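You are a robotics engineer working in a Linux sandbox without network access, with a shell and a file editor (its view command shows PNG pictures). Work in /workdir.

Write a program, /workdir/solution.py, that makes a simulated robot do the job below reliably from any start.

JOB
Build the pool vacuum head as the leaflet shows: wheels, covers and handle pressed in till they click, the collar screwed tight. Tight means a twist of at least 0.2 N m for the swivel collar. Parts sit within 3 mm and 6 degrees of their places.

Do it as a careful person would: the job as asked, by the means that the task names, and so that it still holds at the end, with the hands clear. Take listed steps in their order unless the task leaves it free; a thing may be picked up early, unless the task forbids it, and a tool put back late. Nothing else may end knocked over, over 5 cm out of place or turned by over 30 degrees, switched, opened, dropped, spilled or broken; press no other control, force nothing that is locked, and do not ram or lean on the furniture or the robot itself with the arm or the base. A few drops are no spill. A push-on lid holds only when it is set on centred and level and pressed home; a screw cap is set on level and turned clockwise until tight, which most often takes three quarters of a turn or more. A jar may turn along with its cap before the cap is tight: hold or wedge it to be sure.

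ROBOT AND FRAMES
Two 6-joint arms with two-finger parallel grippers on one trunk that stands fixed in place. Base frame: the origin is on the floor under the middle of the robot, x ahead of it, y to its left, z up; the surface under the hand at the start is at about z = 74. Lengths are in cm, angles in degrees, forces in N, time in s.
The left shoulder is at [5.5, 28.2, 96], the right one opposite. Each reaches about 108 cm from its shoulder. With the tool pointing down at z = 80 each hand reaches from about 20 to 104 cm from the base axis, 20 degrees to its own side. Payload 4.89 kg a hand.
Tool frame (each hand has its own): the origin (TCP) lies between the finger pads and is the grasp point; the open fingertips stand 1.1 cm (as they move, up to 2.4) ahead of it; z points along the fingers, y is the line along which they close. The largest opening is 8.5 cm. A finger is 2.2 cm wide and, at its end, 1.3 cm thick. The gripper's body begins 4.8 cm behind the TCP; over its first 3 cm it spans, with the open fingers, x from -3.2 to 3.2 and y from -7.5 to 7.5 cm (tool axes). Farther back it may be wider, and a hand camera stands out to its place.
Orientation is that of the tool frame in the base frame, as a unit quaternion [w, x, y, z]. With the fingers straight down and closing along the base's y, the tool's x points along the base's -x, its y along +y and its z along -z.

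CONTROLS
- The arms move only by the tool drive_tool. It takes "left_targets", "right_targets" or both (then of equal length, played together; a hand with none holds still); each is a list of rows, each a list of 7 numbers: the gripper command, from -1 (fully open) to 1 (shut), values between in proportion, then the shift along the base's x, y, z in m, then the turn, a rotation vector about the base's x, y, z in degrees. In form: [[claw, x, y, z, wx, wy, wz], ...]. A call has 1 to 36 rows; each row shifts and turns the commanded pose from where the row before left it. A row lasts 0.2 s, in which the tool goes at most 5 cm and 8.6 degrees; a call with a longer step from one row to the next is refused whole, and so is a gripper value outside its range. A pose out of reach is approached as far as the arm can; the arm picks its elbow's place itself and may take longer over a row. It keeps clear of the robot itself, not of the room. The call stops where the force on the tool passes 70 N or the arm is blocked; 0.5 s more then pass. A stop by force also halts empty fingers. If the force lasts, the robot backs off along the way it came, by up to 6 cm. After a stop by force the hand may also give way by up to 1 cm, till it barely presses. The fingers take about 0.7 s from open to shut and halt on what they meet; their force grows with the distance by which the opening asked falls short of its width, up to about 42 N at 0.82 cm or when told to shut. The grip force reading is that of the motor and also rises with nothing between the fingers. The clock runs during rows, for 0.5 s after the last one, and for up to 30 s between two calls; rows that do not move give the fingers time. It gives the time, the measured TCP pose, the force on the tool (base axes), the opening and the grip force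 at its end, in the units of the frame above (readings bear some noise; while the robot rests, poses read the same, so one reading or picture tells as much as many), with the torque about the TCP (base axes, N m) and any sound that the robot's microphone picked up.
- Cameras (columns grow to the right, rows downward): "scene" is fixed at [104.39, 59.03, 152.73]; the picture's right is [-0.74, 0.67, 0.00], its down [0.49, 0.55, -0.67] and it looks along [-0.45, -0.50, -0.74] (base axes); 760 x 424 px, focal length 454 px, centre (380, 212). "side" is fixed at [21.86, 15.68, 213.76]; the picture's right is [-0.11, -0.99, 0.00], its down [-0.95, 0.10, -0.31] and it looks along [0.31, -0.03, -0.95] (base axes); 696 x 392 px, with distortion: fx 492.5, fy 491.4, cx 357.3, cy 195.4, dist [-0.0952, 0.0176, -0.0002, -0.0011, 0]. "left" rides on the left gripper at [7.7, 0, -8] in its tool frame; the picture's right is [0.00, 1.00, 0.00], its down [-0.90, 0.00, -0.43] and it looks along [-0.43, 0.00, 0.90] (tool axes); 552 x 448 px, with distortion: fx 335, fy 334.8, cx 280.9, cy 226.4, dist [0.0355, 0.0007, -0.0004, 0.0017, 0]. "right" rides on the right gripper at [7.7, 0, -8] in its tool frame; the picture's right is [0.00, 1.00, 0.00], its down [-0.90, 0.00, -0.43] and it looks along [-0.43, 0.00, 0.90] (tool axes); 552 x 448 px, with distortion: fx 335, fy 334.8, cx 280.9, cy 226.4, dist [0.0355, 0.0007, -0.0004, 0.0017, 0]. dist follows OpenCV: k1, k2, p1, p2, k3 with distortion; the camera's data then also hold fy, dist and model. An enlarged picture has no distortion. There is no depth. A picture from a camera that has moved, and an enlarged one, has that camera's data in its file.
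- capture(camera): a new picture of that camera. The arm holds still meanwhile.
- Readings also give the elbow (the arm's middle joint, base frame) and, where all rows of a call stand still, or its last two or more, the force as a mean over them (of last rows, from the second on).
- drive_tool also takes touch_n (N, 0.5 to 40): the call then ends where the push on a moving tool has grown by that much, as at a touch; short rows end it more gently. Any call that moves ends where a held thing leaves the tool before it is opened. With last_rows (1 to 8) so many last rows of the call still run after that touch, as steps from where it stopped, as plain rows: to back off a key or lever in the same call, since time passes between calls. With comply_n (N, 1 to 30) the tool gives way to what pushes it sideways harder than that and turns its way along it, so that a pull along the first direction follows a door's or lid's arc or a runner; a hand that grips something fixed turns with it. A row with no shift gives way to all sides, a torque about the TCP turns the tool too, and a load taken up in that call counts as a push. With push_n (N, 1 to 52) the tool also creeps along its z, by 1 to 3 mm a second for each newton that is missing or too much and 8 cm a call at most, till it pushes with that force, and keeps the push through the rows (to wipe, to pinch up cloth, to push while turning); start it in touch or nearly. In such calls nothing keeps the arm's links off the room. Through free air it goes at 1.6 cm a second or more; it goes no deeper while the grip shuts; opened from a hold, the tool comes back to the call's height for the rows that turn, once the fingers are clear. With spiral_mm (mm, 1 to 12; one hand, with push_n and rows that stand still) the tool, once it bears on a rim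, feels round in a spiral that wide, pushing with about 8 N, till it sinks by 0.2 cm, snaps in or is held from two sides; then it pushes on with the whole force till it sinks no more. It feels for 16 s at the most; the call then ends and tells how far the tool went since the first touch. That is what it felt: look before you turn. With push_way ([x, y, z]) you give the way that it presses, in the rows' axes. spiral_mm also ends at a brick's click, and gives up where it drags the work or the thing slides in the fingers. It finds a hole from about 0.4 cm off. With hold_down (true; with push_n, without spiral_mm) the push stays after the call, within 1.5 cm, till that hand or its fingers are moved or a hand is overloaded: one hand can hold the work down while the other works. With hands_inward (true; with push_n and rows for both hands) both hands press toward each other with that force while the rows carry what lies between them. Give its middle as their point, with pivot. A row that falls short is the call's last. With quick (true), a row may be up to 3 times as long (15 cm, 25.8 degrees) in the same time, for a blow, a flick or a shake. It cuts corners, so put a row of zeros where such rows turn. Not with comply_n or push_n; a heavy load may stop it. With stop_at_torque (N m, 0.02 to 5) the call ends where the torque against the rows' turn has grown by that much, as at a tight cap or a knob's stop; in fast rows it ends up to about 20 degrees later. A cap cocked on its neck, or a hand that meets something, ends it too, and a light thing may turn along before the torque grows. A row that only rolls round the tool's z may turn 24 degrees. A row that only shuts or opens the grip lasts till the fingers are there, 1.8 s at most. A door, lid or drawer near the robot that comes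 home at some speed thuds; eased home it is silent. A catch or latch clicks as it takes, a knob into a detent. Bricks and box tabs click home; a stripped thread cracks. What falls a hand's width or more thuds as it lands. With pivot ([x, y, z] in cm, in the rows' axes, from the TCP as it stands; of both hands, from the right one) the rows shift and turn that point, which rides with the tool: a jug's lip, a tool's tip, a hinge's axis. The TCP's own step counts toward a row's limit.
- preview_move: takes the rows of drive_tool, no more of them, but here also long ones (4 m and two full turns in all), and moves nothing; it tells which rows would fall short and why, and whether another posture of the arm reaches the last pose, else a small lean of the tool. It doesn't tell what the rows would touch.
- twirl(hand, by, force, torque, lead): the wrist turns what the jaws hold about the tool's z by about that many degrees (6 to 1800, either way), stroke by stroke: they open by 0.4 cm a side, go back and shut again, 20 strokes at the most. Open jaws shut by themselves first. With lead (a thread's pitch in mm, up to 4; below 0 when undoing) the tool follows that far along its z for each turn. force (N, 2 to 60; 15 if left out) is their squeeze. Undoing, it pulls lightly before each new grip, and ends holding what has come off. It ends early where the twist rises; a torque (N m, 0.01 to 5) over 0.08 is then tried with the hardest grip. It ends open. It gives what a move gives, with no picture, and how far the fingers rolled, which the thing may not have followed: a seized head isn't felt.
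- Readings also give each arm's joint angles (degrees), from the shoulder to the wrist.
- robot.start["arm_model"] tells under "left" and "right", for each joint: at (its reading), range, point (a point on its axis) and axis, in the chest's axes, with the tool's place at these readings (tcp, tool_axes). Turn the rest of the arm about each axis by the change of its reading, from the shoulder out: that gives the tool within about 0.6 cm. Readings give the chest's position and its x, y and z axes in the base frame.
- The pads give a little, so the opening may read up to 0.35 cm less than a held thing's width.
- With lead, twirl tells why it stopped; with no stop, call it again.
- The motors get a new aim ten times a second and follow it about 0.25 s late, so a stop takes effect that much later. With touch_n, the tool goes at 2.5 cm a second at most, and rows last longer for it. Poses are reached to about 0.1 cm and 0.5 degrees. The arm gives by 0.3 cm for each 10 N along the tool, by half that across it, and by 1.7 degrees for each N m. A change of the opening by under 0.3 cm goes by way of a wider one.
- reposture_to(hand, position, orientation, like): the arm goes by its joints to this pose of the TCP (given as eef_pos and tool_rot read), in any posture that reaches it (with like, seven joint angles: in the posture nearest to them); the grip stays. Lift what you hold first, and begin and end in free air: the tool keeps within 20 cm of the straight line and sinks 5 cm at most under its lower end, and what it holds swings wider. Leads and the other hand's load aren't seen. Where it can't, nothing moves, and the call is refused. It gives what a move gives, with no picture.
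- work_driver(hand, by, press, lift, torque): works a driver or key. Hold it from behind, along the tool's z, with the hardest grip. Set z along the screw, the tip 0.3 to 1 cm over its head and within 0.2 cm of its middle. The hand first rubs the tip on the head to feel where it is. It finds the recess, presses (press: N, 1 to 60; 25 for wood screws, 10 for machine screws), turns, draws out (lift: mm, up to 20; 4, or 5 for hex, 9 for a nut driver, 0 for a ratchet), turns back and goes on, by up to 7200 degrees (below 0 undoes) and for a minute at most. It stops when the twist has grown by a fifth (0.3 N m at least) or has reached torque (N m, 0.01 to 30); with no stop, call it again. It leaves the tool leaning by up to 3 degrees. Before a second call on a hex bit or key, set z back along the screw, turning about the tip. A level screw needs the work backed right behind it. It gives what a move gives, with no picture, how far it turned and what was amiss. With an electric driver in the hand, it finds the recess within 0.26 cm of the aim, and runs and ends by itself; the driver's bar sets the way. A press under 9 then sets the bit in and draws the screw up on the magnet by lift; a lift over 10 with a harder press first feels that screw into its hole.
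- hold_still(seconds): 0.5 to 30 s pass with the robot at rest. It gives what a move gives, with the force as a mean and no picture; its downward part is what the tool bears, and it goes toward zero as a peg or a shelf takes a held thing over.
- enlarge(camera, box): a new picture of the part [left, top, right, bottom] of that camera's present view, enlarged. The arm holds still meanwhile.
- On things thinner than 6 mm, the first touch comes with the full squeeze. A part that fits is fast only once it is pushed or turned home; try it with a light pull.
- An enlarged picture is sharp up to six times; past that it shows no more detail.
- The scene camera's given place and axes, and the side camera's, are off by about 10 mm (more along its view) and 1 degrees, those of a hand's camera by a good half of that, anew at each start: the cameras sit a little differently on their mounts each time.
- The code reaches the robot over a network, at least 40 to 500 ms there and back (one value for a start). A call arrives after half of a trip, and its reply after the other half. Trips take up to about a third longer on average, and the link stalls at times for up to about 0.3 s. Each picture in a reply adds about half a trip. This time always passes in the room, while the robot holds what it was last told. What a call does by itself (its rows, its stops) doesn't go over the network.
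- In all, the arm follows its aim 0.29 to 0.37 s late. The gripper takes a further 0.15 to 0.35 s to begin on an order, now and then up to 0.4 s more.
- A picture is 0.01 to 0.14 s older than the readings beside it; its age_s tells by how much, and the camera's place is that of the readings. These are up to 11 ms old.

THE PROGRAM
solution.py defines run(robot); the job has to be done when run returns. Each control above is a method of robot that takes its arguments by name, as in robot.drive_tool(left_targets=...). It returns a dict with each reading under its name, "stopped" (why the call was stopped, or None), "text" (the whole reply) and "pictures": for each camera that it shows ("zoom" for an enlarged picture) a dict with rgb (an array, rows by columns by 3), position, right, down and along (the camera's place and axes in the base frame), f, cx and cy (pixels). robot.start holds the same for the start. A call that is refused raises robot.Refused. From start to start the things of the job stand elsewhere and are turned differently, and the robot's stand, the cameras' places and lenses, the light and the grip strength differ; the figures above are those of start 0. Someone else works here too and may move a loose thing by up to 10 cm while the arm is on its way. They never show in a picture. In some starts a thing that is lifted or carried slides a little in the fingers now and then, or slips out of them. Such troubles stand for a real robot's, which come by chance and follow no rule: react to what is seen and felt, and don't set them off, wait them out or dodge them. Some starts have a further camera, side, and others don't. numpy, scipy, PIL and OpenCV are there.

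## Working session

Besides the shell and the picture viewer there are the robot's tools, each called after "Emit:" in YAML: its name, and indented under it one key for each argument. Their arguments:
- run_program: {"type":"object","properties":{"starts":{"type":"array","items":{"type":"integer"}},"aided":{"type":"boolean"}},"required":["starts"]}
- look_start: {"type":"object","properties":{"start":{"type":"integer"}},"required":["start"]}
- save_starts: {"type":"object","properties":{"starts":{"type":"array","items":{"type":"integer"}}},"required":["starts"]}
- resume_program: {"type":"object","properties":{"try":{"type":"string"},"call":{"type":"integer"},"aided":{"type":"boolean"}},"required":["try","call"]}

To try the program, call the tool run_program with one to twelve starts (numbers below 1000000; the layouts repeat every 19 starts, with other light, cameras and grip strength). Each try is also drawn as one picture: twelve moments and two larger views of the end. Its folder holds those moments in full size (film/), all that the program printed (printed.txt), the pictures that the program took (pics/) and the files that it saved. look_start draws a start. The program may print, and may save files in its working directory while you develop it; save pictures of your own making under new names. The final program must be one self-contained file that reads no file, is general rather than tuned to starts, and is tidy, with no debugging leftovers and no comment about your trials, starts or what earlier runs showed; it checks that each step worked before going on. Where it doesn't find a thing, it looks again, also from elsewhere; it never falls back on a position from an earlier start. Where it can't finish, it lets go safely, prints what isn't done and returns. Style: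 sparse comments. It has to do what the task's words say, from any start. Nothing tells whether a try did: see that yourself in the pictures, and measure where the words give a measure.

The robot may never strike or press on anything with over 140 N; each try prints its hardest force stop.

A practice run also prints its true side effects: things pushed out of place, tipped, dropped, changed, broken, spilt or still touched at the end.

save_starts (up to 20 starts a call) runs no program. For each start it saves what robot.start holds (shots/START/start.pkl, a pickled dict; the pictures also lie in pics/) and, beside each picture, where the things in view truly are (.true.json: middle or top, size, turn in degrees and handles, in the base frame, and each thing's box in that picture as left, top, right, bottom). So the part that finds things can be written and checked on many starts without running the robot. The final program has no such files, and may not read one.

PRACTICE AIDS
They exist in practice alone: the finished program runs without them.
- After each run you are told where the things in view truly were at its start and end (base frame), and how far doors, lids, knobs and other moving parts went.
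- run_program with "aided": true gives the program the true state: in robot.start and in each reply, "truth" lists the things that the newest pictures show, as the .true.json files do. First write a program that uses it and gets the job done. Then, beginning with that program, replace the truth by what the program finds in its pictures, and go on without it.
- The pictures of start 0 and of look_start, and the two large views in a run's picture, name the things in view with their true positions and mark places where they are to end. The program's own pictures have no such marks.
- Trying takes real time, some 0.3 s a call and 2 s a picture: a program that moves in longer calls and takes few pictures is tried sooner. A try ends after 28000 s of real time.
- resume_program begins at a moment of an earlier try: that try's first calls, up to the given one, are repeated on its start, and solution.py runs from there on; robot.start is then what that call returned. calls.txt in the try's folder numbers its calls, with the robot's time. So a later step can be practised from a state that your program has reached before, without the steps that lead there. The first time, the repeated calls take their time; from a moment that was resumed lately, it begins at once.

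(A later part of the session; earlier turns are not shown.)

Emit:
run_program:
  starts: [1007,1010,1011,1014,1015,1017,1018,1019,1020,1025]

```text
start 1007: the program ran to its end; ended at 532 s after 224 calls; force stops 0; side effects: none; picture: runs/017_start1007/film.png
truly, at the start (base frame, cm): vacuum plate middle [55.0, 7.2, 75.8], turned -91.0 degrees; steel weight middle [79.5, -6.1, 74.9], turned 128.0 degrees; steel weight middle [71.0, -17.8, 74.9], turned -96.0 degrees; steel weight middle [81.4, -18.5, 74.9], turned 179.0 degrees; steel weight middle [65.9, -15.1, 74.9], turned 20.0 degrees; hose swivel middle [69.8, 22.4, 76.0], turned -139.0 degrees; vacuum wheel middle [77.8, 17.6, 76.0], turned 165.0 degrees; vacuum wheel middle [49.7, 45.7, 76.0], turned 126.0 degrees; vacuum wheel middle [73.0, 2.4, 76.0], turned -178.0 degrees; vacuum wheel middle [86.5, 15.1, 76.0], turned -36.0 degrees; weight cover middle [61.3, -25.3, 75.1], turned 172.0 degrees; weight cover middle [69.5, -38.5, 75.1], turned -24.0 degrees; swivel collar middle [72.4, 9.7, 74.9], turned -71.0 degrees; pole handle middle [48.9, 29.2, 79.9], turned 121.0 degrees; parts holder middle [63.8, 36.0, 74.6], turned -90.0 degrees
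truly, at the end (base frame, cm): vacuum plate middle [55.1, 7.6, 75.8], turned -92.0 degrees; steel weight middle [54.2, 16.0, 76.3], turned 88.0 degrees; steel weight middle [56.4, 15.9, 76.3], turned -92.0 degrees; steel weight middle [55.9, -0.8, 76.3], turned -90.0 degrees; steel weight middle [53.7, -0.7, 76.3], turned 89.0 degrees; hose swivel middle [57.6, 7.5, 78.5], turned -141.0 degrees; vacuum wheel middle [50.6, -6.3, 76.1], turned 88.0 degrees; vacuum wheel middle [58.6, -6.5, 76.1], turned 88.0 degrees; vacuum wheel middle [51.5, 21.7, 76.1], turned -91.0 degrees; vacuum wheel middle [59.5, 21.5, 76.1], turned 88.0 degrees; weight cover middle [54.8, -0.7, 76.6], turned 177.0 degrees; weight cover middle [55.3, 15.9, 76.6], turned -2.0 degrees; swivel collar middle [57.7, 7.5, 76.7], turned 108.0 degrees; pole handle middle [49.9, 7.7, 81.3], turned 89.0 degrees; parts holder middle [63.8, 36.0, 74.6], turned -90.0 degrees
fitting the wheel: the fingers did not close on it
The vacuum head is built.

start 1010: the program ran to its end; ended at 599 s after 223 calls; force stops 0; side effects: none; picture: runs/017_start1010/film.png
truly, at the start (base frame, cm): vacuum plate middle [73.7, -2.8, 75.8], turned -88.0 degrees; steel weight middle [76.8, -29.6, 74.9], turned 0.0 degrees; steel weight middle [95.0, -39.9, 74.9], turned -144.0 degrees; steel weight middle [73.5, -22.6, 74.9], turned 166.0 degrees; steel weight middle [72.1, -34.5, 74.9], turned -121.0 degrees; hose swivel middle [98.5, 6.3, 76.0], turned -98.0 degrees; vacuum wheel middle [67.0, 18.3, 76.0], turned 128.0 degrees; vacuum wheel middle [61.6, 26.1, 76.0], turned 15.0 degrees; vacuum wheel middle [94.9, 21.1, 76.0], turned 42.0 degrees; vacuum wheel middle [93.4, 13.0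, 76.0], turned -153.0 degrees; weight cover middle [93.2, -1.2, 75.1], turned 86.0 degrees; weight cover middle [89.8, -31.1, 75.1], turned -100.0 degrees; swivel collar middle [80.8, -40.3, 74.9], turned 51.0 degrees; pole handle middle [85.6, 12.4, 79.9], turned -55.0 degrees; parts holder middle [78.8, 26.0, 74.6], turned -90.0 degrees
truly, at the end (base frame, cm): vacuum plate middle [73.0, -2.6, 75.8], turned -92.0 degrees; steel weight middle [74.3, 5.7, 76.3], turned -92.0 degrees; steel weight middle [72.2, 5.7, 76.3], turned -92.0 degrees; steel weight middle [71.6, -10.9, 76.3], turned 88.0 degrees; steel weight middle [73.9, -10.9, 76.3], turned -92.0 degrees; hose swivel middle [75.6, -2.6, 78.5], turned -100.0 degrees; vacuum wheel middle [68.5, -16.4, 76.1], turned 89.0 degrees; vacuum wheel middle [76.5, -16.7, 76.1], turned 88.0 degrees; vacuum wheel middle [69.5, 11.6, 76.1], turned 88.0 degrees; vacuum wheel middle [77.5, 11.3, 76.1], turned -92.0 degrees; weight cover middle [72.7, -10.9, 76.6], turned 88.0 degrees; weight cover middle [73.3, 5.7, 76.6], turned -92.0 degrees; swivel collar middle [75.6, -2.7, 76.7], turned -131.0 degrees; pole handle middle [67.8, -2.4, 81.3], turned -93.0 degrees
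The vacuum head is built.

start 1011: the program ran to its end; ended at 987 s after 390 calls; force stops 0; side effects: none; picture: runs/017_start1011/film.png
truly, at the start (base frame, cm): vacuum plate middle [75.6, 8.1, 75.8], turned -89.0 degrees; steel weight middle [63.6, 4.5, 74.9], turned -133.0 degrees; steel weight middle [71.0, -13.4, 74.9], turned -22.0 degrees; steel weight middle [93.9, -33.7, 74.9], turned -166.0 degrees; steel weight middle [90.1, 2.0, 74.9], turned 126.0 degrees; hose swivel middle [62.4, 37.9, 76.0], turned 5.0 degrees; vacuum wheel middle [73.2, 51.0, 76.0], turned 114.0 degrees; vacuum wheel middle [94.4, 9.2, 76.0], turned -73.0 degrees; vacuum wheel middle [93.8, 33.5, 76.0], turned 133.0 degrees; vacuum wheel middle [91.6, 23.7, 76.0], turned -43.0 degrees; weight cover middle [90.4, -12.9, 75.1], turned -28.0 degrees; weight cover middle [82.3, -29.9, 75.1], turned 16.0 degrees; swivel collar middle [98.0, -23.0, 74.9], turned 55.0 degrees; pole handle middle [85.8, 44.6, 79.9], turned -105.0 degrees; parts holder middle [78.8, 36.0, 74.6], turned -90.0 degrees
truly, at the end (base frame, cm): vacuum plate middle [75.6, 8.2, 75.8], turned -91.0 degrees; steel weight middle [74.5, 16.5, 76.3], turned -90.0 degrees; steel weight middle [76.8, 16.4, 76.3], turned -90.0 degrees; steel weight middle [74.5, -0.1, 76.3], turned -91.0 degrees; steel weight middle [76.7, -0.1, 76.3], turned 91.0 degrees; hose swivel middle [78.2, 8.1, 78.5], turned 7.0 degrees; vacuum wheel middle [79.5, -5.8, 76.1], turned -90.0 degrees; vacuum wheel middle [71.7, 22.3, 76.1], turned -90.0 degrees; vacuum wheel middle [79.7, 22.2, 76.1], turned -91.0 degrees; vacuum wheel middle [71.5, -5.7, 76.1], turned -90.0 degrees; weight cover middle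 [75.7, 16.5, 76.6], turned -1.0 degrees; weight cover middle [75.5, -0.1, 76.6], turned -1.0 degrees; swivel collar middle [78.2, 8.2, 76.7], turned -125.0 degrees; pole handle middle [70.4, 8.3, 81.3], turned -89.0 degrees
fitting the wheel: the left hand did not get through: stopped in row 15 (left hand): the held thing left the tool; the commanded pose is now the measured one
fitting the wheel: it is not where it was
fitting the wheel: it is not where it was
fitting the wheel: it is not where it was
fitting the wheel: it is not where it was
fitting the wheel: it is not where it was
fitting the wheel: it is not where it was
fitting the wheel: it does not show in the fingers as expected
fitting the wheel: it is not where it was
fitting the wheel: it is not where it was
fitting the wheel: it is not where it was
fitting the wheel: it is not where it was
fitting the wheel: it is not where it was
fitting the wheel: it does not show in the fingers as expected
setting down: the left hand did not get through: stopped in row 17 (left hand): the held thing left the tool; the commanded pose is now the measured one
fitting the weight: it does not show in the fingers as expected
fitting the weight: it is not where it was
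The vacuum head is built.

start 1014: the program ran to its end; ended at 604 s after 235 calls; force stops 0; side effects: none; picture: runs/017_start1014/film.png
truly, at the start (base frame, cm): vacuum plate middle [66.6, 10.8, 75.8], turned 78.0 degrees; steel weight middle [89.1, 6.9, 74.9], turned 168.0 degrees; steel weight middle [59.6, -16.9, 74.9], turned 8.0 degrees; steel weight middle [89.3, -11.5, 74.9], turned 82.0 degrees; steel weight middle [64.8, -26.8, 74.9], turned -68.0 degrees; hose swivel middle [94.0, 43.1, 76.0], turned -146.0 degrees; vacuum wheel middle [93.5, 27.7, 76.0], turned -146.0 degrees; vacuum wheel middle [92.5, 13.1, 76.0], turned 86.0 degrees; vacuum wheel middle [58.7, 40.1, 76.0], turned 180.0 degrees; vacuum wheel middle [85.2, 25.2, 76.0], turned 128.0 degrees; weight cover middle [82.9, -2.2, 75.1], turned -108.0 degrees; weight cover middle [71.4, -13.9, 75.1], turned -133.0 degrees; swivel collar middle [93.0, -0.9, 74.9], turned 100.0 degrees; pole handle middle [61.9, 47.2, 79.9], turned -66.0 degrees; parts holder middle [73.8, 36.0, 74.6], turned -90.0 degrees
truly, at the end (base frame, cm): vacuum plate middle [66.8, 10.6, 75.8], turned 76.0 degrees; steel weight middle [65.8, 2.4, 76.3], turned 76.0 degrees; steel weight middle [67.8, 19.0, 76.3], turned -104.0 degrees; steel weight middle [70.0, 18.5, 76.3], turned 75.0 degrees; steel weight middle [63.6, 2.9, 76.3], turned -104.0 degrees; hose swivel middle [64.2, 11.3, 78.5], turned -145.0 degrees; vacuum wheel middle [59.5, -1.9, 76.1], turned -105.0 degrees; vacuum wheel middle [66.4, 25.2, 76.1], turned 76.0 degrees; vacuum wheel middle [74.2, 23.2, 76.1], turned -104.0 degrees; vacuum wheel middle [67.2, -3.9, 76.1], turned -104.0 degrees; weight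 cover middle [68.9, 18.7, 76.6], turned -105.0 degrees; weight cover middle [64.8, 2.6, 76.6], turned -104.0 degrees; swivel collar middle [64.3, 11.3, 76.7], turned -78.0 degrees; pole handle middle [71.9, 9.3, 81.3], turned -104.0 degrees
fitting the wheel: the fingers did not close on it
fitting the weight: the weight does not sit right
The vacuum head is built.

start 1015: the program ran to its end; ended at 579 s after 262 calls; force stops 0; side effects: none; picture: runs/017_start1015/film.png
truly, at the start (base frame, cm): vacuum plate middle [68.8, -2.8, 75.8], turned -94.0 degrees; steel weight middle [57.8, -25.5, 74.9], turned 129.0 degrees; steel weight middle [56.6, -19.6, 74.9], turned 125.0 degrees; steel weight middle [81.5, -14.8, 74.9], turned -114.0 degrees; steel weight middle [89.9, -26.1, 74.9], turned 60.0 degrees; hose swivel middle [90.5, -0.6, 76.0], turned 146.0 degrees; vacuum wheel middle [58.5, 28.8, 76.0], turned 19.0 degrees; vacuum wheel middle [67.5, 40.0, 76.0], turned -150.0 degrees; vacuum wheel middle [58.4, 18.9, 76.0], turned -120.0 degrees; vacuum wheel middle [88.4, 18.1, 76.0], turned 160.0 degrees; weight cover middle [92.9, -17.7, 75.1], turned 93.0 degrees; weight cover middle [62.8, -44.7, 75.1], turned 172.0 degrees; swivel collar middle [75.2, -28.2, 74.9], turned 129.0 degrees; pole handle middle [94.9, 8.2, 79.9], turned -106.0 degrees; parts holder middle [73.8, 26.0, 74.6], turned -90.0 degrees
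truly, at the end (base frame, cm): vacuum plate middle [68.1, -2.6, 75.8], turned -100.0 degrees; steel weight middle [70.6, 5.4, 76.3], turned -100.0 degrees; steel weight middle [65.7, -10.6, 76.3], turned 80.0 degrees; steel weight middle [67.9, -10.9, 76.3], turned -100.0 degrees; steel weight middle [68.5, 5.7, 76.3], turned 80.0 degrees; hose swivel middle [70.6, -3.0, 78.5], turned 137.0 degrees; vacuum wheel middle [61.8, -15.7, 76.1], turned 80.0 degrees; vacuum wheel middle [74.4, 10.5, 76.1], turned -100.0 degrees; vacuum wheel middle [69.7, -17.0, 76.1], turned -100.0 degrees; vacuum wheel middle [66.6, 11.9, 76.1], turned 80.0 degrees; weight cover middle [66.7, -10.8, 76.6], turned 80.0 degrees; weight cover middle [69.5, 5.6, 76.6], turned 171.0 degrees; swivel collar middle [70.7, -3.0, 76.7], turned -60.0 degrees; pole handle middle [63.0, -1.7, 81.3], turned -100.0 degrees
fitting the weight: the fingers did not close on it
fitting the weight: the weight does not sit right
fitting the weight: the weight does not sit right
The vacuum head is built.

start 1017: the program ran to its end; ended at 597 s after 226 calls; force stops 0; side effects: none; picture: runs/017_start1017/film.png
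truly, at the start (base frame, cm): vacuum plate middle [72.7, 5.7, 75.8], turned -89.0 degrees; steel weight middle [74.4, -37.5, 74.9], turned 152.0 degrees; steel weight middle [76.1, -21.1, 74.9], turned 132.0 degrees; steel weight middle [86.1, -20.7, 74.9], turned 115.0 degrees; steel weight middle [90.1, -26.8, 74.9], turned -47.0 degrees; hose swivel middle [85.1, 16.3, 76.0], turned 107.0 degrees; vacuum wheel middle [83.6, 48.9, 76.0], turned 85.0 degrees; vacuum wheel middle [93.7, 20.4, 76.0], turned 25.0 degrees; vacuum wheel middle [67.5, 26.6, 76.0], turned 170.0 degrees; vacuum wheel middle [75.6, 48.6, 76.0], turned -120.0 degrees; weight cover middle [91.5, -1.9, 75.1], turned 49.0 degrees; weight cover middle [101.1, -13.7, 75.1], turned -104.0 degrees; swivel collar middle [94.6, 7.2, 74.9], turned 86.0 degrees; pole handle middle [63.8, 36.3, 79.9], turned -92.0 degrees; parts holder middle [78.8, 36.0, 74.6], turned -90.0 degrees
truly, at the end (base frame, cm): vacuum plate middle [72.9, 5.9, 75.8], turned -90.0 degrees; steel weight middle [71.8, 14.2, 76.3], turned 90.0 degrees; steel weight middle [74.0, 14.2, 76.3], turned 90.0 degrees; steel weight middle [71.8, -2.4, 76.3], turned 90.0 degrees; steel weight middle [74.0, -2.4, 76.3], turned -89.0 degrees; hose swivel middle [75.4, 5.9, 78.5], turned 108.0 degrees; vacuum wheel middle [68.8, 19.8, 76.1], turned 90.0 degrees; vacuum wheel middle [76.8, 19.9, 76.1], turned 90.0 degrees; vacuum wheel middle [68.9, -8.2, 76.1], turned 90.0 degrees; vacuum wheel middle [76.9, -8.1, 76.1], turned -89.0 degrees; weight cover middle [72.8, 14.2, 76.6], turned 90.0 degrees; weight cover middle [72.9, -2.4, 76.6], turned -180.0 degrees; swivel collar middle [75.5, 5.9, 76.7], turned -94.0 degrees;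 pole handle middle [67.7, 5.8, 81.3], turned -89.0 degrees
The vacuum head is built.

start 1018: the program ran to its end; ended at 587 s after 215 calls; force stops 0; side effects: none; picture: runs/017_start1018/film.png
truly, at the start (base frame, cm): vacuum plate middle [67.6, -9.1, 75.8], turned -88.0 degrees; steel weight middle [58.4, -32.4, 74.9], turned -117.0 degrees; steel weight middle [58.7, -47.6, 74.9], turned 42.0 degrees; steel weight middle [81.1, -10.1, 74.9], turned 116.0 degrees; steel weight middle [67.2, -40.9, 74.9], turned 164.0 degrees; hose swivel middle [87.1, 5.3, 76.0], turned -103.0 degrees; vacuum wheel middle [98.9, 12.3, 76.0], turned -103.0 degrees; vacuum wheel middle [89.9, -3.3, 76.0], turned -26.0 degrees; vacuum wheel middle [60.6, 30.9, 76.0], turned 53.0 degrees; vacuum wheel middle [95.9, 22.2, 76.0], turned 75.0 degrees; weight cover middle [65.5, -32.1, 75.1], turned -118.0 degrees; weight cover middle [82.4, -31.2, 75.1], turned -67.0 degrees; swivel collar middle [85.0, -20.1, 74.9], turned -87.0 degrees; pole handle middle [61.1, 12.4, 79.9], turned -73.0 degrees; parts holder middle [73.8, 21.0, 74.6], turned -90.0 degrees
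truly, at the end (base frame, cm): vacuum plate middle [67.5, -9.1, 75.8], turned -88.0 degrees; steel weight middle [66.1, -0.8, 76.3], turned -88.0 degrees; steel weight middle [68.9, -17.3, 76.3], turned 92.0 degrees; steel weight middle [68.3, -0.7, 76.3], turned 92.0 degrees; steel weight middle [66.7, -17.5, 76.3], turned 92.0 degrees; hose swivel middle [70.0, -9.0, 78.5], turned -101.0 degrees; vacuum wheel middle [71.0, 5.0, 76.1], turned -88.0 degrees; vacuum wheel middle [72.0, -23.0, 76.1], turned -88.0 degrees; vacuum wheel middle [64.0, -23.3, 76.1], turned 92.0 degrees; vacuum wheel middle [63.0, 4.7, 76.1], turned 92.0 degrees; weight cover middle [67.8, -17.4, 76.6], turned -88.0 degrees; weight cover middle [67.2, -0.8, 76.6], turned -88.0 degrees; swivel collar middle [70.1, -9.0, 76.7], turned 96.0 degrees; pole handle middle [62.3, -9.3, 81.3], turned -88.0 degrees
The vacuum head is built.

start 1019: the program ran to its end; ended at 579 s after 212 calls; force stops 0; side effects: none; picture: runs/017_start1019/film.png
truly, at the start (base frame, cm): vacuum plate middle [68.0, 8.0, 75.8], turned -90.0 degrees; steel weight middle [67.6, -36.5, 74.9], turned 153.0 degrees; steel weight middle [56.3, -4.3, 74.9], turned -31.0 degrees; steel weight middle [95.3, -23.0, 74.9], turned -110.0 degrees; steel weight middle [74.7, -25.7, 74.9], turned 94.0 degrees; hose swivel middle [94.5, -6.4, 76.0], turned -177.0 degrees; vacuum wheel middle [65.0, 50.8, 76.0], turned -165.0 degrees; vacuum wheel middle [56.4, 16.1, 76.0], turned 21.0 degrees; vacuum wheel middle [91.4, 38.9, 76.0], turned 130.0 degrees; vacuum wheel middle [83.4, 19.2, 76.0], turned 41.0 degrees; weight cover middle [84.6, 3.9, 75.1], turned 40.0 degrees; weight cover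 middle [83.8, -5.4, 75.1], turned -118.0 degrees; swivel collar middle [83.4, -21.2, 74.9], turned -4.0 degrees; pole handle middle [72.4, 50.1, 79.9], turned -117.0 degrees; parts holder middle [73.8, 36.0, 74.6], turned -90.0 degrees
truly, at the end (base frame, cm): vacuum plate middle [68.5, 7.7, 75.8], turned -91.0 degrees; steel weight middle [69.8, 15.9, 76.3], turned 89.0 degrees; steel weight middle [67.6, 16.0, 76.3], turned -91.0 degrees; steel weight middle [69.5, -0.7, 76.3], turned -91.0 degrees; steel weight middle [67.2, -0.6, 76.3], turned 89.0 degrees; hose swivel middle [71.1, 7.6, 78.5], turned -178.0 degrees; vacuum wheel middle [72.8, 21.6, 76.1], turned -91.0 degrees; vacuum wheel middle [64.2, -6.2, 76.1], turned 89.0 degrees; vacuum wheel middle [64.8, 21.7, 76.1], turned 88.0 degrees; vacuum wheel middle [72.2, -6.4, 76.1], turned 88.0 degrees; weight cover middle [68.3, -0.6, 76.6], turned -1.0 degrees; weight cover middle [68.7, 16.0, 76.6], turned -91.0 degrees; swivel collar middle [71.1, 7.6, 76.7], turned 175.0 degrees; pole handle middle [63.3, 7.8, 81.3], turned -91.0 degrees
The vacuum head is built.

start 1020: the program ran to its end; ended at 529 s after 215 calls; force stops 0; side effects: none; picture: runs/017_start1020/film.png
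truly, at the start (base frame, cm): vacuum plate middle [59.2, -7.6, 75.8], turned -91.0 degrees; steel weight middle [62.6, -52.5, 74.9], turned -168.0 degrees; steel weight middle [68.1, -32.9, 74.9], turned -115.0 degrees; steel weight middle [75.5, -27.8, 74.9], turned 113.0 degrees; steel weight middle [75.0, -35.1, 74.9], turned 159.0 degrees; hose swivel middle [80.4, -8.7, 76.0], turned -110.0 degrees; vacuum wheel middle [54.9, 17.4, 76.0], turned -122.0 degrees; vacuum wheel middle [65.1, 32.1, 76.0], turned -178.0 degrees; vacuum wheel middle [73.7, 0.5, 76.0], turned -174.0 degrees; vacuum wheel middle [71.6, 32.7, 76.0], turned -94.0 degrees; weight cover middle [85.1, -29.7, 75.1], turned -131.0 degrees; weight cover middle [82.9, -39.8, 75.1], turned -14.0 degrees; swivel collar middle [87.0, -19.1, 74.9], turned -7.0 degrees; pole handle middle [55.6, 31.5, 79.9], turned 122.0 degrees; parts holder middle [68.8, 21.0, 74.6], turned -90.0 degrees
truly, at the end (base frame, cm): vacuum plate middle [58.5, -7.4, 75.8], turned -95.0 degrees; steel weight middle [58.1, 1.1, 76.3], turned -95.0 degrees; steel weight middle [56.8, -15.5, 76.3], turned 85.0 degrees; steel weight middle [60.3, 0.8, 76.3], turned -95.0 degrees; steel weight middle [59.0, -15.8, 76.3], turned 85.0 degrees; hose swivel middle [61.1, -7.6, 78.5], turned -115.0 degrees; vacuum wheel middle [61.3, -21.7, 76.1], turned -95.0 degrees; vacuum wheel middle [63.7, 6.2, 76.1], turned 85.0 degrees; vacuum wheel middle [53.3, -21.0, 76.1], turned -95.0 degrees; vacuum wheel middle [55.8, 6.9, 76.1], turned -95.0 degrees; weight cover middle [59.3, 0.9, 76.6], turned -95.0 degrees; weight cover middle [57.8, -15.6, 76.6], turned -5.0 degrees; swivel collar middle [61.1, -7.6, 76.7], turned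 168.0 degrees; pole handle middle [53.4, -6.9, 81.3], turned 86.0 degrees
The vacuum head is built.

start 1025: the program ran to its end; ended at 803 s after 330 calls; force stops 0; side effects: none; picture: runs/017_start1025/film.png
truly, at the start (base frame, cm): vacuum plate middle [76.3, -4.3, 75.8], turned 93.0 degrees; steel weight middle [70.4, -27.6, 74.9], turned 14.0 degrees; steel weight middle [84.4, -26.2, 74.9], turned 38.0 degrees; steel weight middle [76.9, -30.0, 74.9], turned 160.0 degrees; steel weight middle [72.8, -37.1, 74.9], turned 87.0 degrees; hose swivel middle [98.9, 14.9, 76.0], turned 45.0 degrees; vacuum wheel middle [72.9, 14.3, 76.0], turned 168.0 degrees; vacuum wheel middle [106.7, 28.3, 76.0], turned -177.0 degrees; vacuum wheel middle [85.9, 40.6, 76.0], turned -23.0 degrees; vacuum wheel middle [75.5, 34.8, 76.0], turned 109.0 degrees; weight cover middle [91.5, -9.9, 75.1], turned -116.0 degrees; weight cover middle [92.8, -26.3, 75.1], turned 131.0 degrees; swivel collar middle [95.3, -0.4, 74.9], turned -3.0 degrees; pole handle middle [90.3, 16.5, 79.9], turned -18.0 degrees; parts holder middle [83.8, 26.0, 74.6], turned -90.0 degrees
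truly, at the end (base frame, cm): vacuum plate middle [76.6, -4.4, 75.8], turned 92.0 degrees; steel weight middle [75.1, 3.9, 76.3], turned 92.0 degrees; steel weight middle [78.0, -12.6, 76.3], turned -88.0 degrees; steel weight middle [75.8, -12.7, 76.3], turned 92.0 degrees; steel weight middle [77.4, 3.9, 76.3], turned 93.0 degrees; hose swivel middle [74.0, -4.5, 78.5], turned 48.0 degrees; vacuum wheel middle [81.1, -18.2, 76.1], turned -90.0 degrees; vacuum wheel middle [72.0, 9.4, 76.1], turned 92.0 degrees; vacuum wheel middle [80.0, 9.7, 76.1], turned -88.0 degrees; vacuum wheel middle [73.1, -18.5, 76.1], turned 92.0 degrees; weight cover middle [76.9, -12.7, 76.6], turned -88.0 degrees; weight cover middle [76.2, 3.9, 76.6], turned 92.0 degrees; swivel collar middle [74.0, -4.5, 76.7], turned -180.0 degrees; pole handle middle [81.8, -4.2, 81.3], turned 92.0 degrees
fitting the wheel: the left hand did not get through: stopped in row 22 (left hand): the held thing left the tool; the commanded pose is now the measured one
fitting the wheel: the right hand did not get through: stopped in row 19 (right hand): the held thing left the tool; the commanded pose is now the measured one
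fitting the wheel: the fingers have no room round it
fitting the wheel: the handle slipped out
fitting the wheel: it is not where it was
fitting the weight: the right hand did not get through: stopped in row 9 (right hand): the held thing left the tool; the commanded pose is now the measured one
The vacuum head is built.
```

```bash
cd /workdir && cmp solution.py tmp/final_v1.py && echo same && wc -l solution.py src/* && ls runs | tail -15 && cat runs/017_start1011/printed.txt
```

```text
same
  1734 solution.py
   216 src/a_geometry.py
   142 src/b_parts.py
   246 src/c_vision.py
   191 src/d_arm.py
   219 src/e_scene.py
   206 src/f_plan.py
   533 src/g_job.py
  3487 total
016_start33
016_start34
016_start35
016_start36
016_start37
017_start1007
017_start1010
017_start1011
017_start1014
017_start1015
017_start1017
017_start1018
017_start1019
017_start1020
017_start1025
fitting the wheel: the left hand did not get through: stopped in row 15 (left hand): the held thing left the tool; the commanded pose is now the measured one
fitting the wheel: it is not where it was
fitting the wheel: it is not where it was
fitting the wheel: it is not where it was
fitting the wheel: it is not where it was
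fitting the wheel: it is not where it was
fitting the wheel: it is not where it was
fitting the wheel: it does not show in the fingers as expected
fitting the wheel: it is not where it was
fitting the wheel: it is not where it was
fitting the wheel: it is not where it was
fitting the wheel: it is not where it was
fitting the wheel: it is not where it was
fitting the wheel: it does not show in the fingers as expected
setting down: the left hand did not get through: stopped in row 17 (left hand): the held thing left the tool; the commanded pose is now the measured one
fitting the weight: it does not show in the fingers as expected
fitting the weight: it is not where it was
The vacuum head is built.
```

```bash
cd /workdir && sed -n 1,420p solution.py
```

```text
"""Builds the pool vacuum head: wheels, weights, covers, swivel, collar, handle.

Lengths are in cm and angles in degrees; poses are 4 x 4 matrices in the base frame.
"""
import copy
import functools
import itertools
from collections import Counter, namedtuple

import cv2
import numpy as np
from scipy.spatial import cKDTree
from scipy.spatial.transform import Rotation

EX, EY, EZ = np.eye(3)


# ---------------------------------------------------------------- geometry

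def turn(axis, angle):
    return cv2.Rodrigues(np.radians(angle) * np.asarray(axis, float))[0]


def turn_vector(R):
    return np.degrees(Rotation.from_matrix(R).as_rotvec())


def angle_between(a, b):
    return np.degrees(np.arccos(np.clip(unit(a) @ unit(b), -1, 1)))


def unit(v):
    return v / np.sqrt(np.einsum('...i,...i', v, v) + 1e-24)[..., None]


def pose(at=(0, 0, 0), R=None):
    T = np.eye(4)
    T[:3, 3] = at
    if R is not None:
        T[:3, :3] = R
    return T


def inverse(T):
    return pose(-T[:3, :3].T @ T[:3, 3], T[:3, :3].T)


def apply(T, points):
    return (points.reshape(-1, 3) @ T[:3, :3].T.copy() + T[:3, 3]).reshape(points.shape)


def shifted(T, by):
    return pose(T[:3, 3] + by, T[:3, :3])


def turned(T, R, about=None):
    about = T[:3, 3] if about is None else about
    return pose(about + R @ (T[:3, 3] - about), R @ T[:3, :3])


def twisted(T, twist):
    return pose(T[:3, 3] + twist[:3], cv2.Rodrigues(twist[3:])[0] @ T[:3, :3])


def aligning(a, b):
    """The least turn that takes direction a to direction b."""
    axis = np.cross(a, b)
    if np.linalg.norm(axis) < 1e-9:
        axis = np.cross(a, EX if abs(a[0]) < 0.9 else EY)
    return turn(unit(axis), angle_between(a, b))


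def yaw_of(T):
    return np.degrees(np.arctan2(T[1, 0], T[0, 0]))


def apart(A, B):
    return np.linalg.norm(A[:3, 3] - B[:3, 3])


def lattice(spans, step):
    axes = [step * np.arange(-round(span / step), round(span / step) + 1) for span in spans]
    return np.stack(np.meshgrid(*axes, indexing='ij'), -1).reshape(-1, 3)


class Solid:
    """A box, or a cylinder about its own z, with optional holes."""

    def __init__(self, half, at=(0, 0, 0), R=None, holes=()):
        self.round = len(half) == 2
        self.half = np.array([half[0], *half] if self.round else half, float)
        self.T = pose(at, R)
        self.back = inverse(self.T)
        self.holes = holes

    def span(self, starts, end):
        a = self.back[:3, :3] @ starts.T + self.back[:3, 3:]
        d = apply(self.back, end)[:, None] - a + 1e-9
        half = self.half[:, None]
        t0, t1 = (-half - a) / d, (half - a) / d
        low, high = np.minimum(t0, t1).max(0), np.maximum(t0, t1).min(0)
        if self.round:
            dd = d[0] ** 2 + d[1] ** 2
            mid = -(a[0] * d[0] + a[1] * d[1]) / dd
            reach = np.sqrt(np.maximum(mid ** 2 - (a[0] ** 2 + a[1] ** 2 - half[0] ** 2) / dd, 0))
            low, high = np.maximum(low, mid - reach), np.minimum(high, mid + reach)
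        return np.maximum(low, 0), np.minimum(high, 1)

    def crossing(self, starts, end):
        """The share of each line from starts to end that runs through the solid."""
        low, high = self.span(starts, end)
        share = np.maximum(high - low, 0)
        for hole in self.holes:
            a, b = hole.span(starts, end)
            share -= np.maximum(np.minimum(high, b) - np.maximum(low, a), 0)
        return share

    def distance(self, points):
        q = np.abs(self.back[:3, :3] @ points.T + self.back[:3, 3:])
        q = np.array([np.hypot(q[0], q[1]), q[2]]) - self.half[1:, None] if self.round else q - self.half[:, None]
        d = np.sqrt((np.maximum(q, 0) ** 2).sum(0)) + np.minimum(q.max(0), 0)
        for hole in self.holes:
            d = np.maximum(d, -hole.distance(points))
        return d

    def skin(self, step):
        """Points on the outer surface."""
        x, y, z = (np.linspace(-h, h, int(2 * h / step) + 2) for h in self.half)
        points = np.stack(np.meshgrid(x, y, z), -1).reshape(-1, 3)
        points = points[(np.abs(points) > self.half - 1e-6).any(1)]
        if self.round:
            flat = points[:, :2]
            flat *= np.abs(flat).max(1, keepdims=True) / (np.linalg.norm(flat, axis=1, keepdims=True) + 1e-9)
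        return apply(self.T, points)


def line(a, b, step=0.2):
    a, b = np.array(a, float), np.array(b, float)
    n = max(int(np.linalg.norm(b - a) / step), 1)
    t = (np.arange(n)[:, None] + 0.5) / n
    return np.concatenate([a + t * (b - a), 0 * t + unit(b - a)], 1)


def ring(radius, at, R=np.eye(3), step=0.2):
    t = np.linspace(0, 2 * np.pi, int(2 * np.pi * radius / step), endpoint=False)
    c, s, o = np.cos(t), np.sin(t), 0 * t
    return np.hstack([radius * np.stack([c, s, o], 1) @ R.T + at, np.stack([-s, c, o], 1) @ R.T])


def rectangle(hx, hy, at, corner=0.1, step=0.2):
    sides = [line((corner - hx, s * hy, 0), (hx - corner, s * hy, 0), step) for s in (-1, 1)]
    sides += [line((s * hx, corner - hy, 0), (s * hx, hy - corner, 0), step) for s in (-1, 1)]
    return np.vstack(sides) + [*at, 0, 0, 0]


def box_edges(hx, hy, hz, at=(0, 0, 0)):
    posts = [line((x, y, 0.1 - hz), (x, y, hz - 0.1)) for x in (-hx, hx) for y in (-hy, hy)]
    return np.vstack(posts + [rectangle(hx, hy, (0, 0, z)) for z in (-hz, hz)]) + [*at, 0, 0, 0]


def hidden(points, eye, things):
    """Which of the points lie behind one of the things, given as (shape, pose)."""
    flags = np.zeros(len(points), bool)
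    for shape, T in things:
        flags |= shape.hides(apply(inverse(T), points), apply(inverse(T), eye))
    return flags


class Shape:
    """Solids, with the edges that show on them (rows of point and direction) and, if it is round, its axis."""

    def __init__(self, solids, edges=(), barrels=(), axis=np.zeros(3), step=0.8):
        self.solids, self.axis, self.riders = solids, axis, ()
        self.edges = np.vstack([np.zeros((0, 6)), *edges])
        self.barrels = barrels
        self.skins = [solid.skin(step) for solid in solids]
        self.skin = np.vstack(self.skins)
        self.radius = np.linalg.norm(self.skin, axis=1).max()
        self.bounds = self.skin.min(0), self.skin.max(0)

    def carrying(self, riders):
        """The same shape with others, given as (shape, pose in its frame), that hide some of its edges."""
        loaded = copy.copy(self)
        loaded.riders = riders
        return loaded

    def hides(self, points, eye):
        share = np.max([s.crossing(points, eye) for s in self.solids], 0)
        return (share * np.linalg.norm(points - eye, axis=1) > 0.2) | hidden(points, eye, self.riders)

    def distance(self, points):
        return np.min([s.distance(points) for s in self.solids], 0)

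    def lowest(self, T):
        return (T[..., 2, :3] @ self.skin.T).min(-1) + T[..., 2, 3]

    def room(self, T, obstacles):
        """The least gap, up to 2, to obstacles given as rows of point and padding."""
        points, pads = apply(inverse(T), obstacles[:, :3]), obstacles[:, 3]
        near = np.maximum(self.bounds[0] - points, points - self.bounds[1]).T.max(0) < pads + 2
        return (self.distance(points[near]) - pads[near]).min(initial=2)

    def outline(self, eye):
        """The edges seen from eye, with the flanks of the round parts."""
        edges = [self.edges]
        for barrel in self.barrels:
            r, _, h = barrel.half
            x, y, _ = apply(barrel.back, eye)
            if np.hypot(x, y) > 1.5 * r:
                for side in (-1, 1):
                    t = np.arctan2(y, x) + side * np.arccos(r / np.hypot(x, y))
                    ends = apply(barrel.T, np.array([[r * np.cos(t), r * np.sin(t), z] for z in (-h, h)]))
                    edges.append(line(*ends))
        edges = np.vstack(edges)
        along_sight = np.abs((unit(edges[:, :3] - eye) * edges[:, 3:]).sum(1))
        return edges[(along_sight < 0.95) & ~self.hides(edges[:, :3], eye)]


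# ---------------------------------------------------------------- the kit

PLATE_HEIGHT = 1.4
SLOTS = [(x, y) for x in (-14, 14) for y in (-4, 4)]
BAYS = (-8.3, 8.3)
BOSS, FORK = (0, 2.6), (0, -5.2)
COLLAR_SET_ON, COLLAR_TIGHT = 1.85, 1.3
ALONG_X, ALONG_Y = turn(EY, 90), turn(EX, 90)


def plate_shape():
    """Origin in the middle of the top face, x along its length, y toward the boss."""
    holes = [Solid((0.873, 2.163, 2), (x, y, 0)) for x, y in SLOTS] + [Solid((1.54, 3), (*BOSS, 0))]
    solids = [Solid((16.48, 7.57, 0.235), (0, 0, -0.235), holes=holes),
              Solid((2.49, 0.85), (*BOSS, 0.85), holes=[holes[-1], Solid((2.11, 1), (*BOSS, 2.15))])]
    edges = [rectangle(16.48, 7.57, (0, 0, z), 1.2, 0.4) for z in (0, -0.47)]
    edges += [rectangle(0.873, 2.163, (x, y, 0)) for x, y in SLOTS]
    edges += [ring(r, (*BOSS, z)) for r, z in ((2.43, 1.7), (2.233, 1.7), (2.11, 1.15), (1.54, 1.15), (2.49, 0))]
    for x, y, z in [(*slot, 1.455) for slot in SLOTS] + [(*FORK, 2.22)]:
        for side in (x - 1.12, x + 1.12):
            solids += [Solid((0.28, 1.4, 0.35), (side, y, 0.35)), Solid((0.28, 1.0, z / 2), (side, y, z / 2))]
            edges += [rectangle(0.245, 0.162, (side, y + s, z), 0.03, 0.1) for s in (-0.827, 0.827)]
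    for x in BAYS:
        solids.append(Solid((2.375, 2.375, 0.23), (x, 0, 0.23), holes=[Solid((2.087, 2.087, 1), (x, 0, 0))]))
        edges += [rectangle(2.375, 2.375, (x, 0, 0)), rectangle(2.087, 2.087, (x, 0, 0), 0.3)]
    return Shape(solids, edges)


def wheel_shape():
    tyre, axle = Solid((2.0, 0.55), R=ALONG_X), Solid((0.3, 1.58), R=ALONG_X)
    rim = Solid((1.846, 0.704), R=ALONG_X, holes=[Solid((1.6, 1), R=ALONG_X)])
    rings = ((2.0, 0.55, 0.2), (1.846, 0.704, 0.2), (1.6, 0.704, 0.2), (0.3, 1.58, 0.1))
    edges = [ring(r, (s * x, 0, 0), ALONG_X, step) for r, x, step in rings for s in (-1, 1)]
    return Shape([tyre, rim, axle], edges, [tyre, axle], EX)


def weight_shape():
    return Shape([Solid((2.0, 0.9, 0.9))], [box_edges(1.98, 0.878, 0.878)])


def cover_shape():
    shell = Solid((2.8, 2.8, 1.15), holes=[Solid((2.45, 2.45, 1.15), (0, 0, -0.35))])
    return Shape([shell], [box_edges(2.775, 2.775, 1.125), rectangle(2.45, 2.45, (0, 0, -1.15))])


def swivel_shape():
    bore = [Solid((1.546, 3))]
    tube, flange = Solid((1.85, 2.0), holes=bore), Solid((2.05, 0.245), (0, 0, -1.755), holes=bore)
    rings = ((1.76, 2), (1.546, 2), (1.546, -2), (2.05, -2), (2.05, -1.51), (1.85, -1.51))
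    return Shape([tube, flange], [ring(r, (0, 0, z)) for r, z in rings], [tube, flange], EZ)


def collar_shape():
    body = Solid((2.87, 0.91), holes=[Solid((1.91, 2)), Solid((2.55, 0.91), (0, 0, -0.35))])
    rings = ((2.87, 0.91), (1.91, 0.91), (1.91, 0.56), (2.87, -0.91), (2.55, -0.91))
    return Shape([body], [ring(r, (0, 0, z)) for r, z in rings], [body], EZ)


def handle_shape():
    shaft, lug = Solid((1.35, 4.1), (0, 0, 1.8)), Solid((0.68, 1.06, 1.8), (0, 0, -4.1))
    pin, buttons = Solid((0.27, 1.56), (0, 0, -4.5), ALONG_X), Solid((0.33, 1.52), (0, 0, 3.98), ALONG_Y)
    edges = [rectangle(0.68, 1.06, (0, 0, -5.9)), ring(1.22, (0, 0, 5.9))]
    for s in (-1, 1):
        edges += [line((s * 0.68, y, -5.8), (s * 0.68, y, -2.9)) for y in (-1.06, 1.06)]
        edges += [ring(0.27, (s * 1.56, 0, -4.5), ALONG_X, 0.1), ring(0.33, (0, s * 1.52, 3.98), ALONG_Y, 0.1)]
    return Shape([shaft, lug, pin, buttons], edges, [shaft, pin, buttons])


def leaflet_shape():
    """Origin in the middle of the foot of the board, which leans back along x."""
    R = turn(EY, 30)
    edges = [line((0, -21, 0.1), (0, 21, 0.1), 0.6)]
    edges += [line((0, y, 0), end + [0, y, 0], 0.6) for y in (-21, 21) for end in (34 * R[:, 2], 20 * EX)]
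    return Shape([Solid((0.15, 21, 17.3), R @ [0.15, 0, 17.3], R), Solid((10, 21, 0.1), (10, 0, 0.1))], edges, step=1.5)


def leaflet_marks():
    board = np.array([(0.58 * z, y, z) for z in (1, 4, 8) for y in np.linspace(-19, 19, 11)])
    around = np.array([(x, y, 0) for x in (-1.2, -2.5) for y in np.linspace(-19, 19, 11)]
                      + [(0.58 * z, y, z) for z in (1, 4, 8) for y in (-24, -22.5, 22.5, 24)])
    return [('white', 0.5, board), ('table', -0.5, board), ('table', 0.5, around), ('grey', -0.5, around)]


def slab_marks(colour, hx, hy, z):
    inside = np.vstack([rectangle(hx - d, hy - d, (0, 0, z), step=1.5) for d in (0.6, 2)])
    around = np.vstack([rectangle(hx + d, hy + d, (0, 0, z), step=1.5) for d in (1, 2)])
    return [(colour, 1, inside[:, :3]), (colour, -1, around[:, :3])]


def turns(axis, count):
    return [turn(axis, 360 * k / count) for k in range(count)]


class Kind:
    """A sort of part, with its origin in its middle and its axes as it sits on the plate.

    seats: its places on the plate; rise: how far above a seat it first can touch;
    likes: the turns that map it onto itself; rests: how it can lie other than upright;
    grips: (point, closing direction, width, cost).
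    """

    def __init__(self, name, shape, seats, rise, likes, rests, grips, clicks=False):
        self.name, self.shape, self.rise, self.grips, self.clicks = name, shape, rise, grips, clicks
        self.seats = [pose(at) for at in seats]
        self.likes = np.array([pose(R=R) for R in likes])
        self.rests = [pose(-shape.lowest(pose(R=R)) * EZ, R) for R in [np.eye(3), *rests]]
        self.headings = [self.turned_about(rest) for rest in self.rests]

    def turned_about(self, rest):
        """The rest turned about the vertical, leaving out turns that look alike."""
        found = []
        for yaw in range(0, 360, 15):
            T = turned(rest, turn(EZ, yaw))
            if not any(np.abs(other @ self.likes - T).max((1, 2)).min() < 0.02 for other in found):
                found.append(T)
        return found


PLATE, PLATE_MARKS = plate_shape(), slab_marks('blue', 16.5, 7.6, 0)
LEAFLET, LEAFLET_MARKS = leaflet_shape(), leaflet_marks()
HOLDER = Shape([Solid((5.5, 10.75, 0.65), (0, 0, 0.65))], [box_edges(5.5, 10.75, 0.65, (0, 0, 0.65))])
HOLDER_MARKS = slab_marks('wood', 5.5, 10.75, 1.3)
TIPPED = [turn(EY, 90), turn(EY, 180)]
WHEEL = Kind('wheel', wheel_shape(), [(x, y, 0.7) for x, y in SLOTS], 2.75,
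             [a @ b for a in turns(EZ, 2) for b in turns(EX, 30)], [turn(EY, 32), turn(EY, 61)],
             [((0, 0, 0), EY, 3.95, 0), ((0, 0, 0), EX, 3.15, 20)], clicks=True)
WEIGHT = Kind('weight', weight_shape(), [(x, y, 0.9) for x in BAYS for y in (1.1, -1.1)], 1.8,
              [a @ b for a in turns(EZ, 2) for b in turns(EX, 4)], TIPPED[:1],
              [((0, 0.3, 0), EX, 4.0, 0), ((0, 0, 0), EY, 1.8, 20)])
COVER = Kind('cover', cover_shape(), [(x, 0, 1.15) for x in BAYS], 1.8, turns(EZ, 4), TIPPED,
             [((0, 0, z), EY, 5.6, 30 * abs(z)) for z in (0, 0.6, -0.6)], clicks=True)
SWIVEL = Kind('swivel', swivel_shape(), [(*BOSS, 3.15)], 0.6, turns(EZ, 24), [turn(EY, 87), turn(EY, 180)],
              [((0, 0, 0.3), EY, 3.7, 0)])
COLLAR = Kind('collar', collar_shape(), [(*BOSS, COLLAR_SET_ON)], 4.2, turns(EZ, 24), TIPPED,
              [((0, 0, z), EY, 5.85, 30 * abs(z)) for z in (0, 0.6, -0.6)])
HANDLE = Kind('handle', handle_shape(), [(*FORK, 5.9)], 2.25, turns(EZ, 2),
              [turn(EY, 90) @ turn(EZ, a) for a in (45, 135, 0, 90)],
              [((0, 0, 2.4), EX, 2.7, 0)] + [((0, 0, 0.6), R @ EX, 2.7, 10) for R in turns(EZ, 24)[:12]],
              clicks=True)
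KINDS = (WHEEL, WEIGHT, COVER, SWIVEL, COLLAR, HANDLE)


# ---------------------------------------------------------------- vision

class View:
    """A picture without distortion; mount is the camera's offset from its stated place."""

    def __init__(self, picture, mount, blockers=()):
        rgb = picture['rgb']
        self.f, self.centre = picture['f'], np.array([picture['cx'], picture['cy']])
        if picture.get('dist') is not None:
            lens = np.array([[self.f, 0, picture['cx']], [0, picture.get('fy', self.f), picture['cy']], [0, 0, 1]])
            plain = lens.copy()
            plain[1, 1] = self.f
            maps = cv2.initUndistortRectifyMap(lens, np.array(picture['dist'], float), None, plain,
                                               rgb.shape[1::-1], cv2.CV_32FC1)
            rgb = cv2.remap(rgb, *maps, cv2.INTER_LINEAR, borderMode=cv2.BORDER_REPLICATE)
        self.smooth = cv2.GaussianBlur(rgb.astype(np.float32), (0, 0), 0.8)
        self.size = np.array(rgb.shape[1::-1])
        u, _, vt = np.linalg.svd(np.stack([picture[k] for k in ('right', 'down', 'along')], 1))
        self.stated = pose(picture['position'], u @ vt)
        self.mount = mount
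        self.blockers = list(blockers)
        self.update()

    def update(self):
        self.T = self.stated @ self.mount
        self.back, self.eye = inverse(self.T), self.T[:3, 3]
        self.blocked = self.silhouette(apply(T, skin) for shape, T in self.blockers for skin in shape.skins)
        self.blocked[:6], self.blocked[-6:], self.blocked[:, :6], self.blocked[:, -6:] = 1, 1, 1, 1

    def silhouette(self, bodies):
        """A mask of the convex bodies, each given by points."""
        mask = np.zeros(self.size[::-1], np.uint8)
        for points in bodies:
            pixels, depth = self.project(points)
            if (depth > 2).any():
                cv2.fillConvexPoly(mask, cv2.convexHull(pixels[depth > 2].round().astype(np.int32)), 1)
        return mask

    def colours(self):
        """Masks of the colours, judged against the green of the table."""
        light = np.log(self.smooth + 8)
        green = light[..., 1] - (light[..., 0] + light[..., 2]) / 2
        sample = self.smooth[(green > 0.08) & (np.abs(light[..., 2] - light[..., 0]) < 0.3)][::7]
        table = np.median(sample, 0) + 8 if len(sample) else np.array([130.0, 150, 130])
        cool = (self.smooth[..., 2] + 8) * table[0] / table[2] - (self.smooth[..., 0] + 8)
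        blue, wood = cool > 30, (cool < -20) & (cool < -0.25 * self.smooth[..., 0])
        grey = (green < 0.55 * np.log(table[1] / np.sqrt(table[0] * table[2]))) & ~blue & ~wood
        return {'blue': blue, 'wood': wood, 'grey': grey, 'table': ~(grey | blue | wood),
                'white': grey & (self.smooth[..., 1] > table[1])}

    def edge_distances(self):
        """For each of eight directions of the normal, each pixel's distance to such an edge."""
        dx, dy = (cv2.Sobel(self.smooth, cv2.CV_32F, k, 1 - k) for k in (1, 0))
        edges = cv2.Canny(dx.astype(np.int16), dy.astype(np.int16), 20, 36, L2gradient=True) > 0
        twice = np.arctan2(2 * (dx * dy).sum(2), (dx * dx - dy * dy).sum(2))
        chosen = [edges & (np.cos(twice - k * np.pi / 4) > 0.75) for k in range(8)]
        distances = [cv2.distanceTransform(np.uint8(~mask), cv2.DIST_L2, 3) for mask in chosen]
        return np.uint8(np.minimum(distances, 255).round())
```

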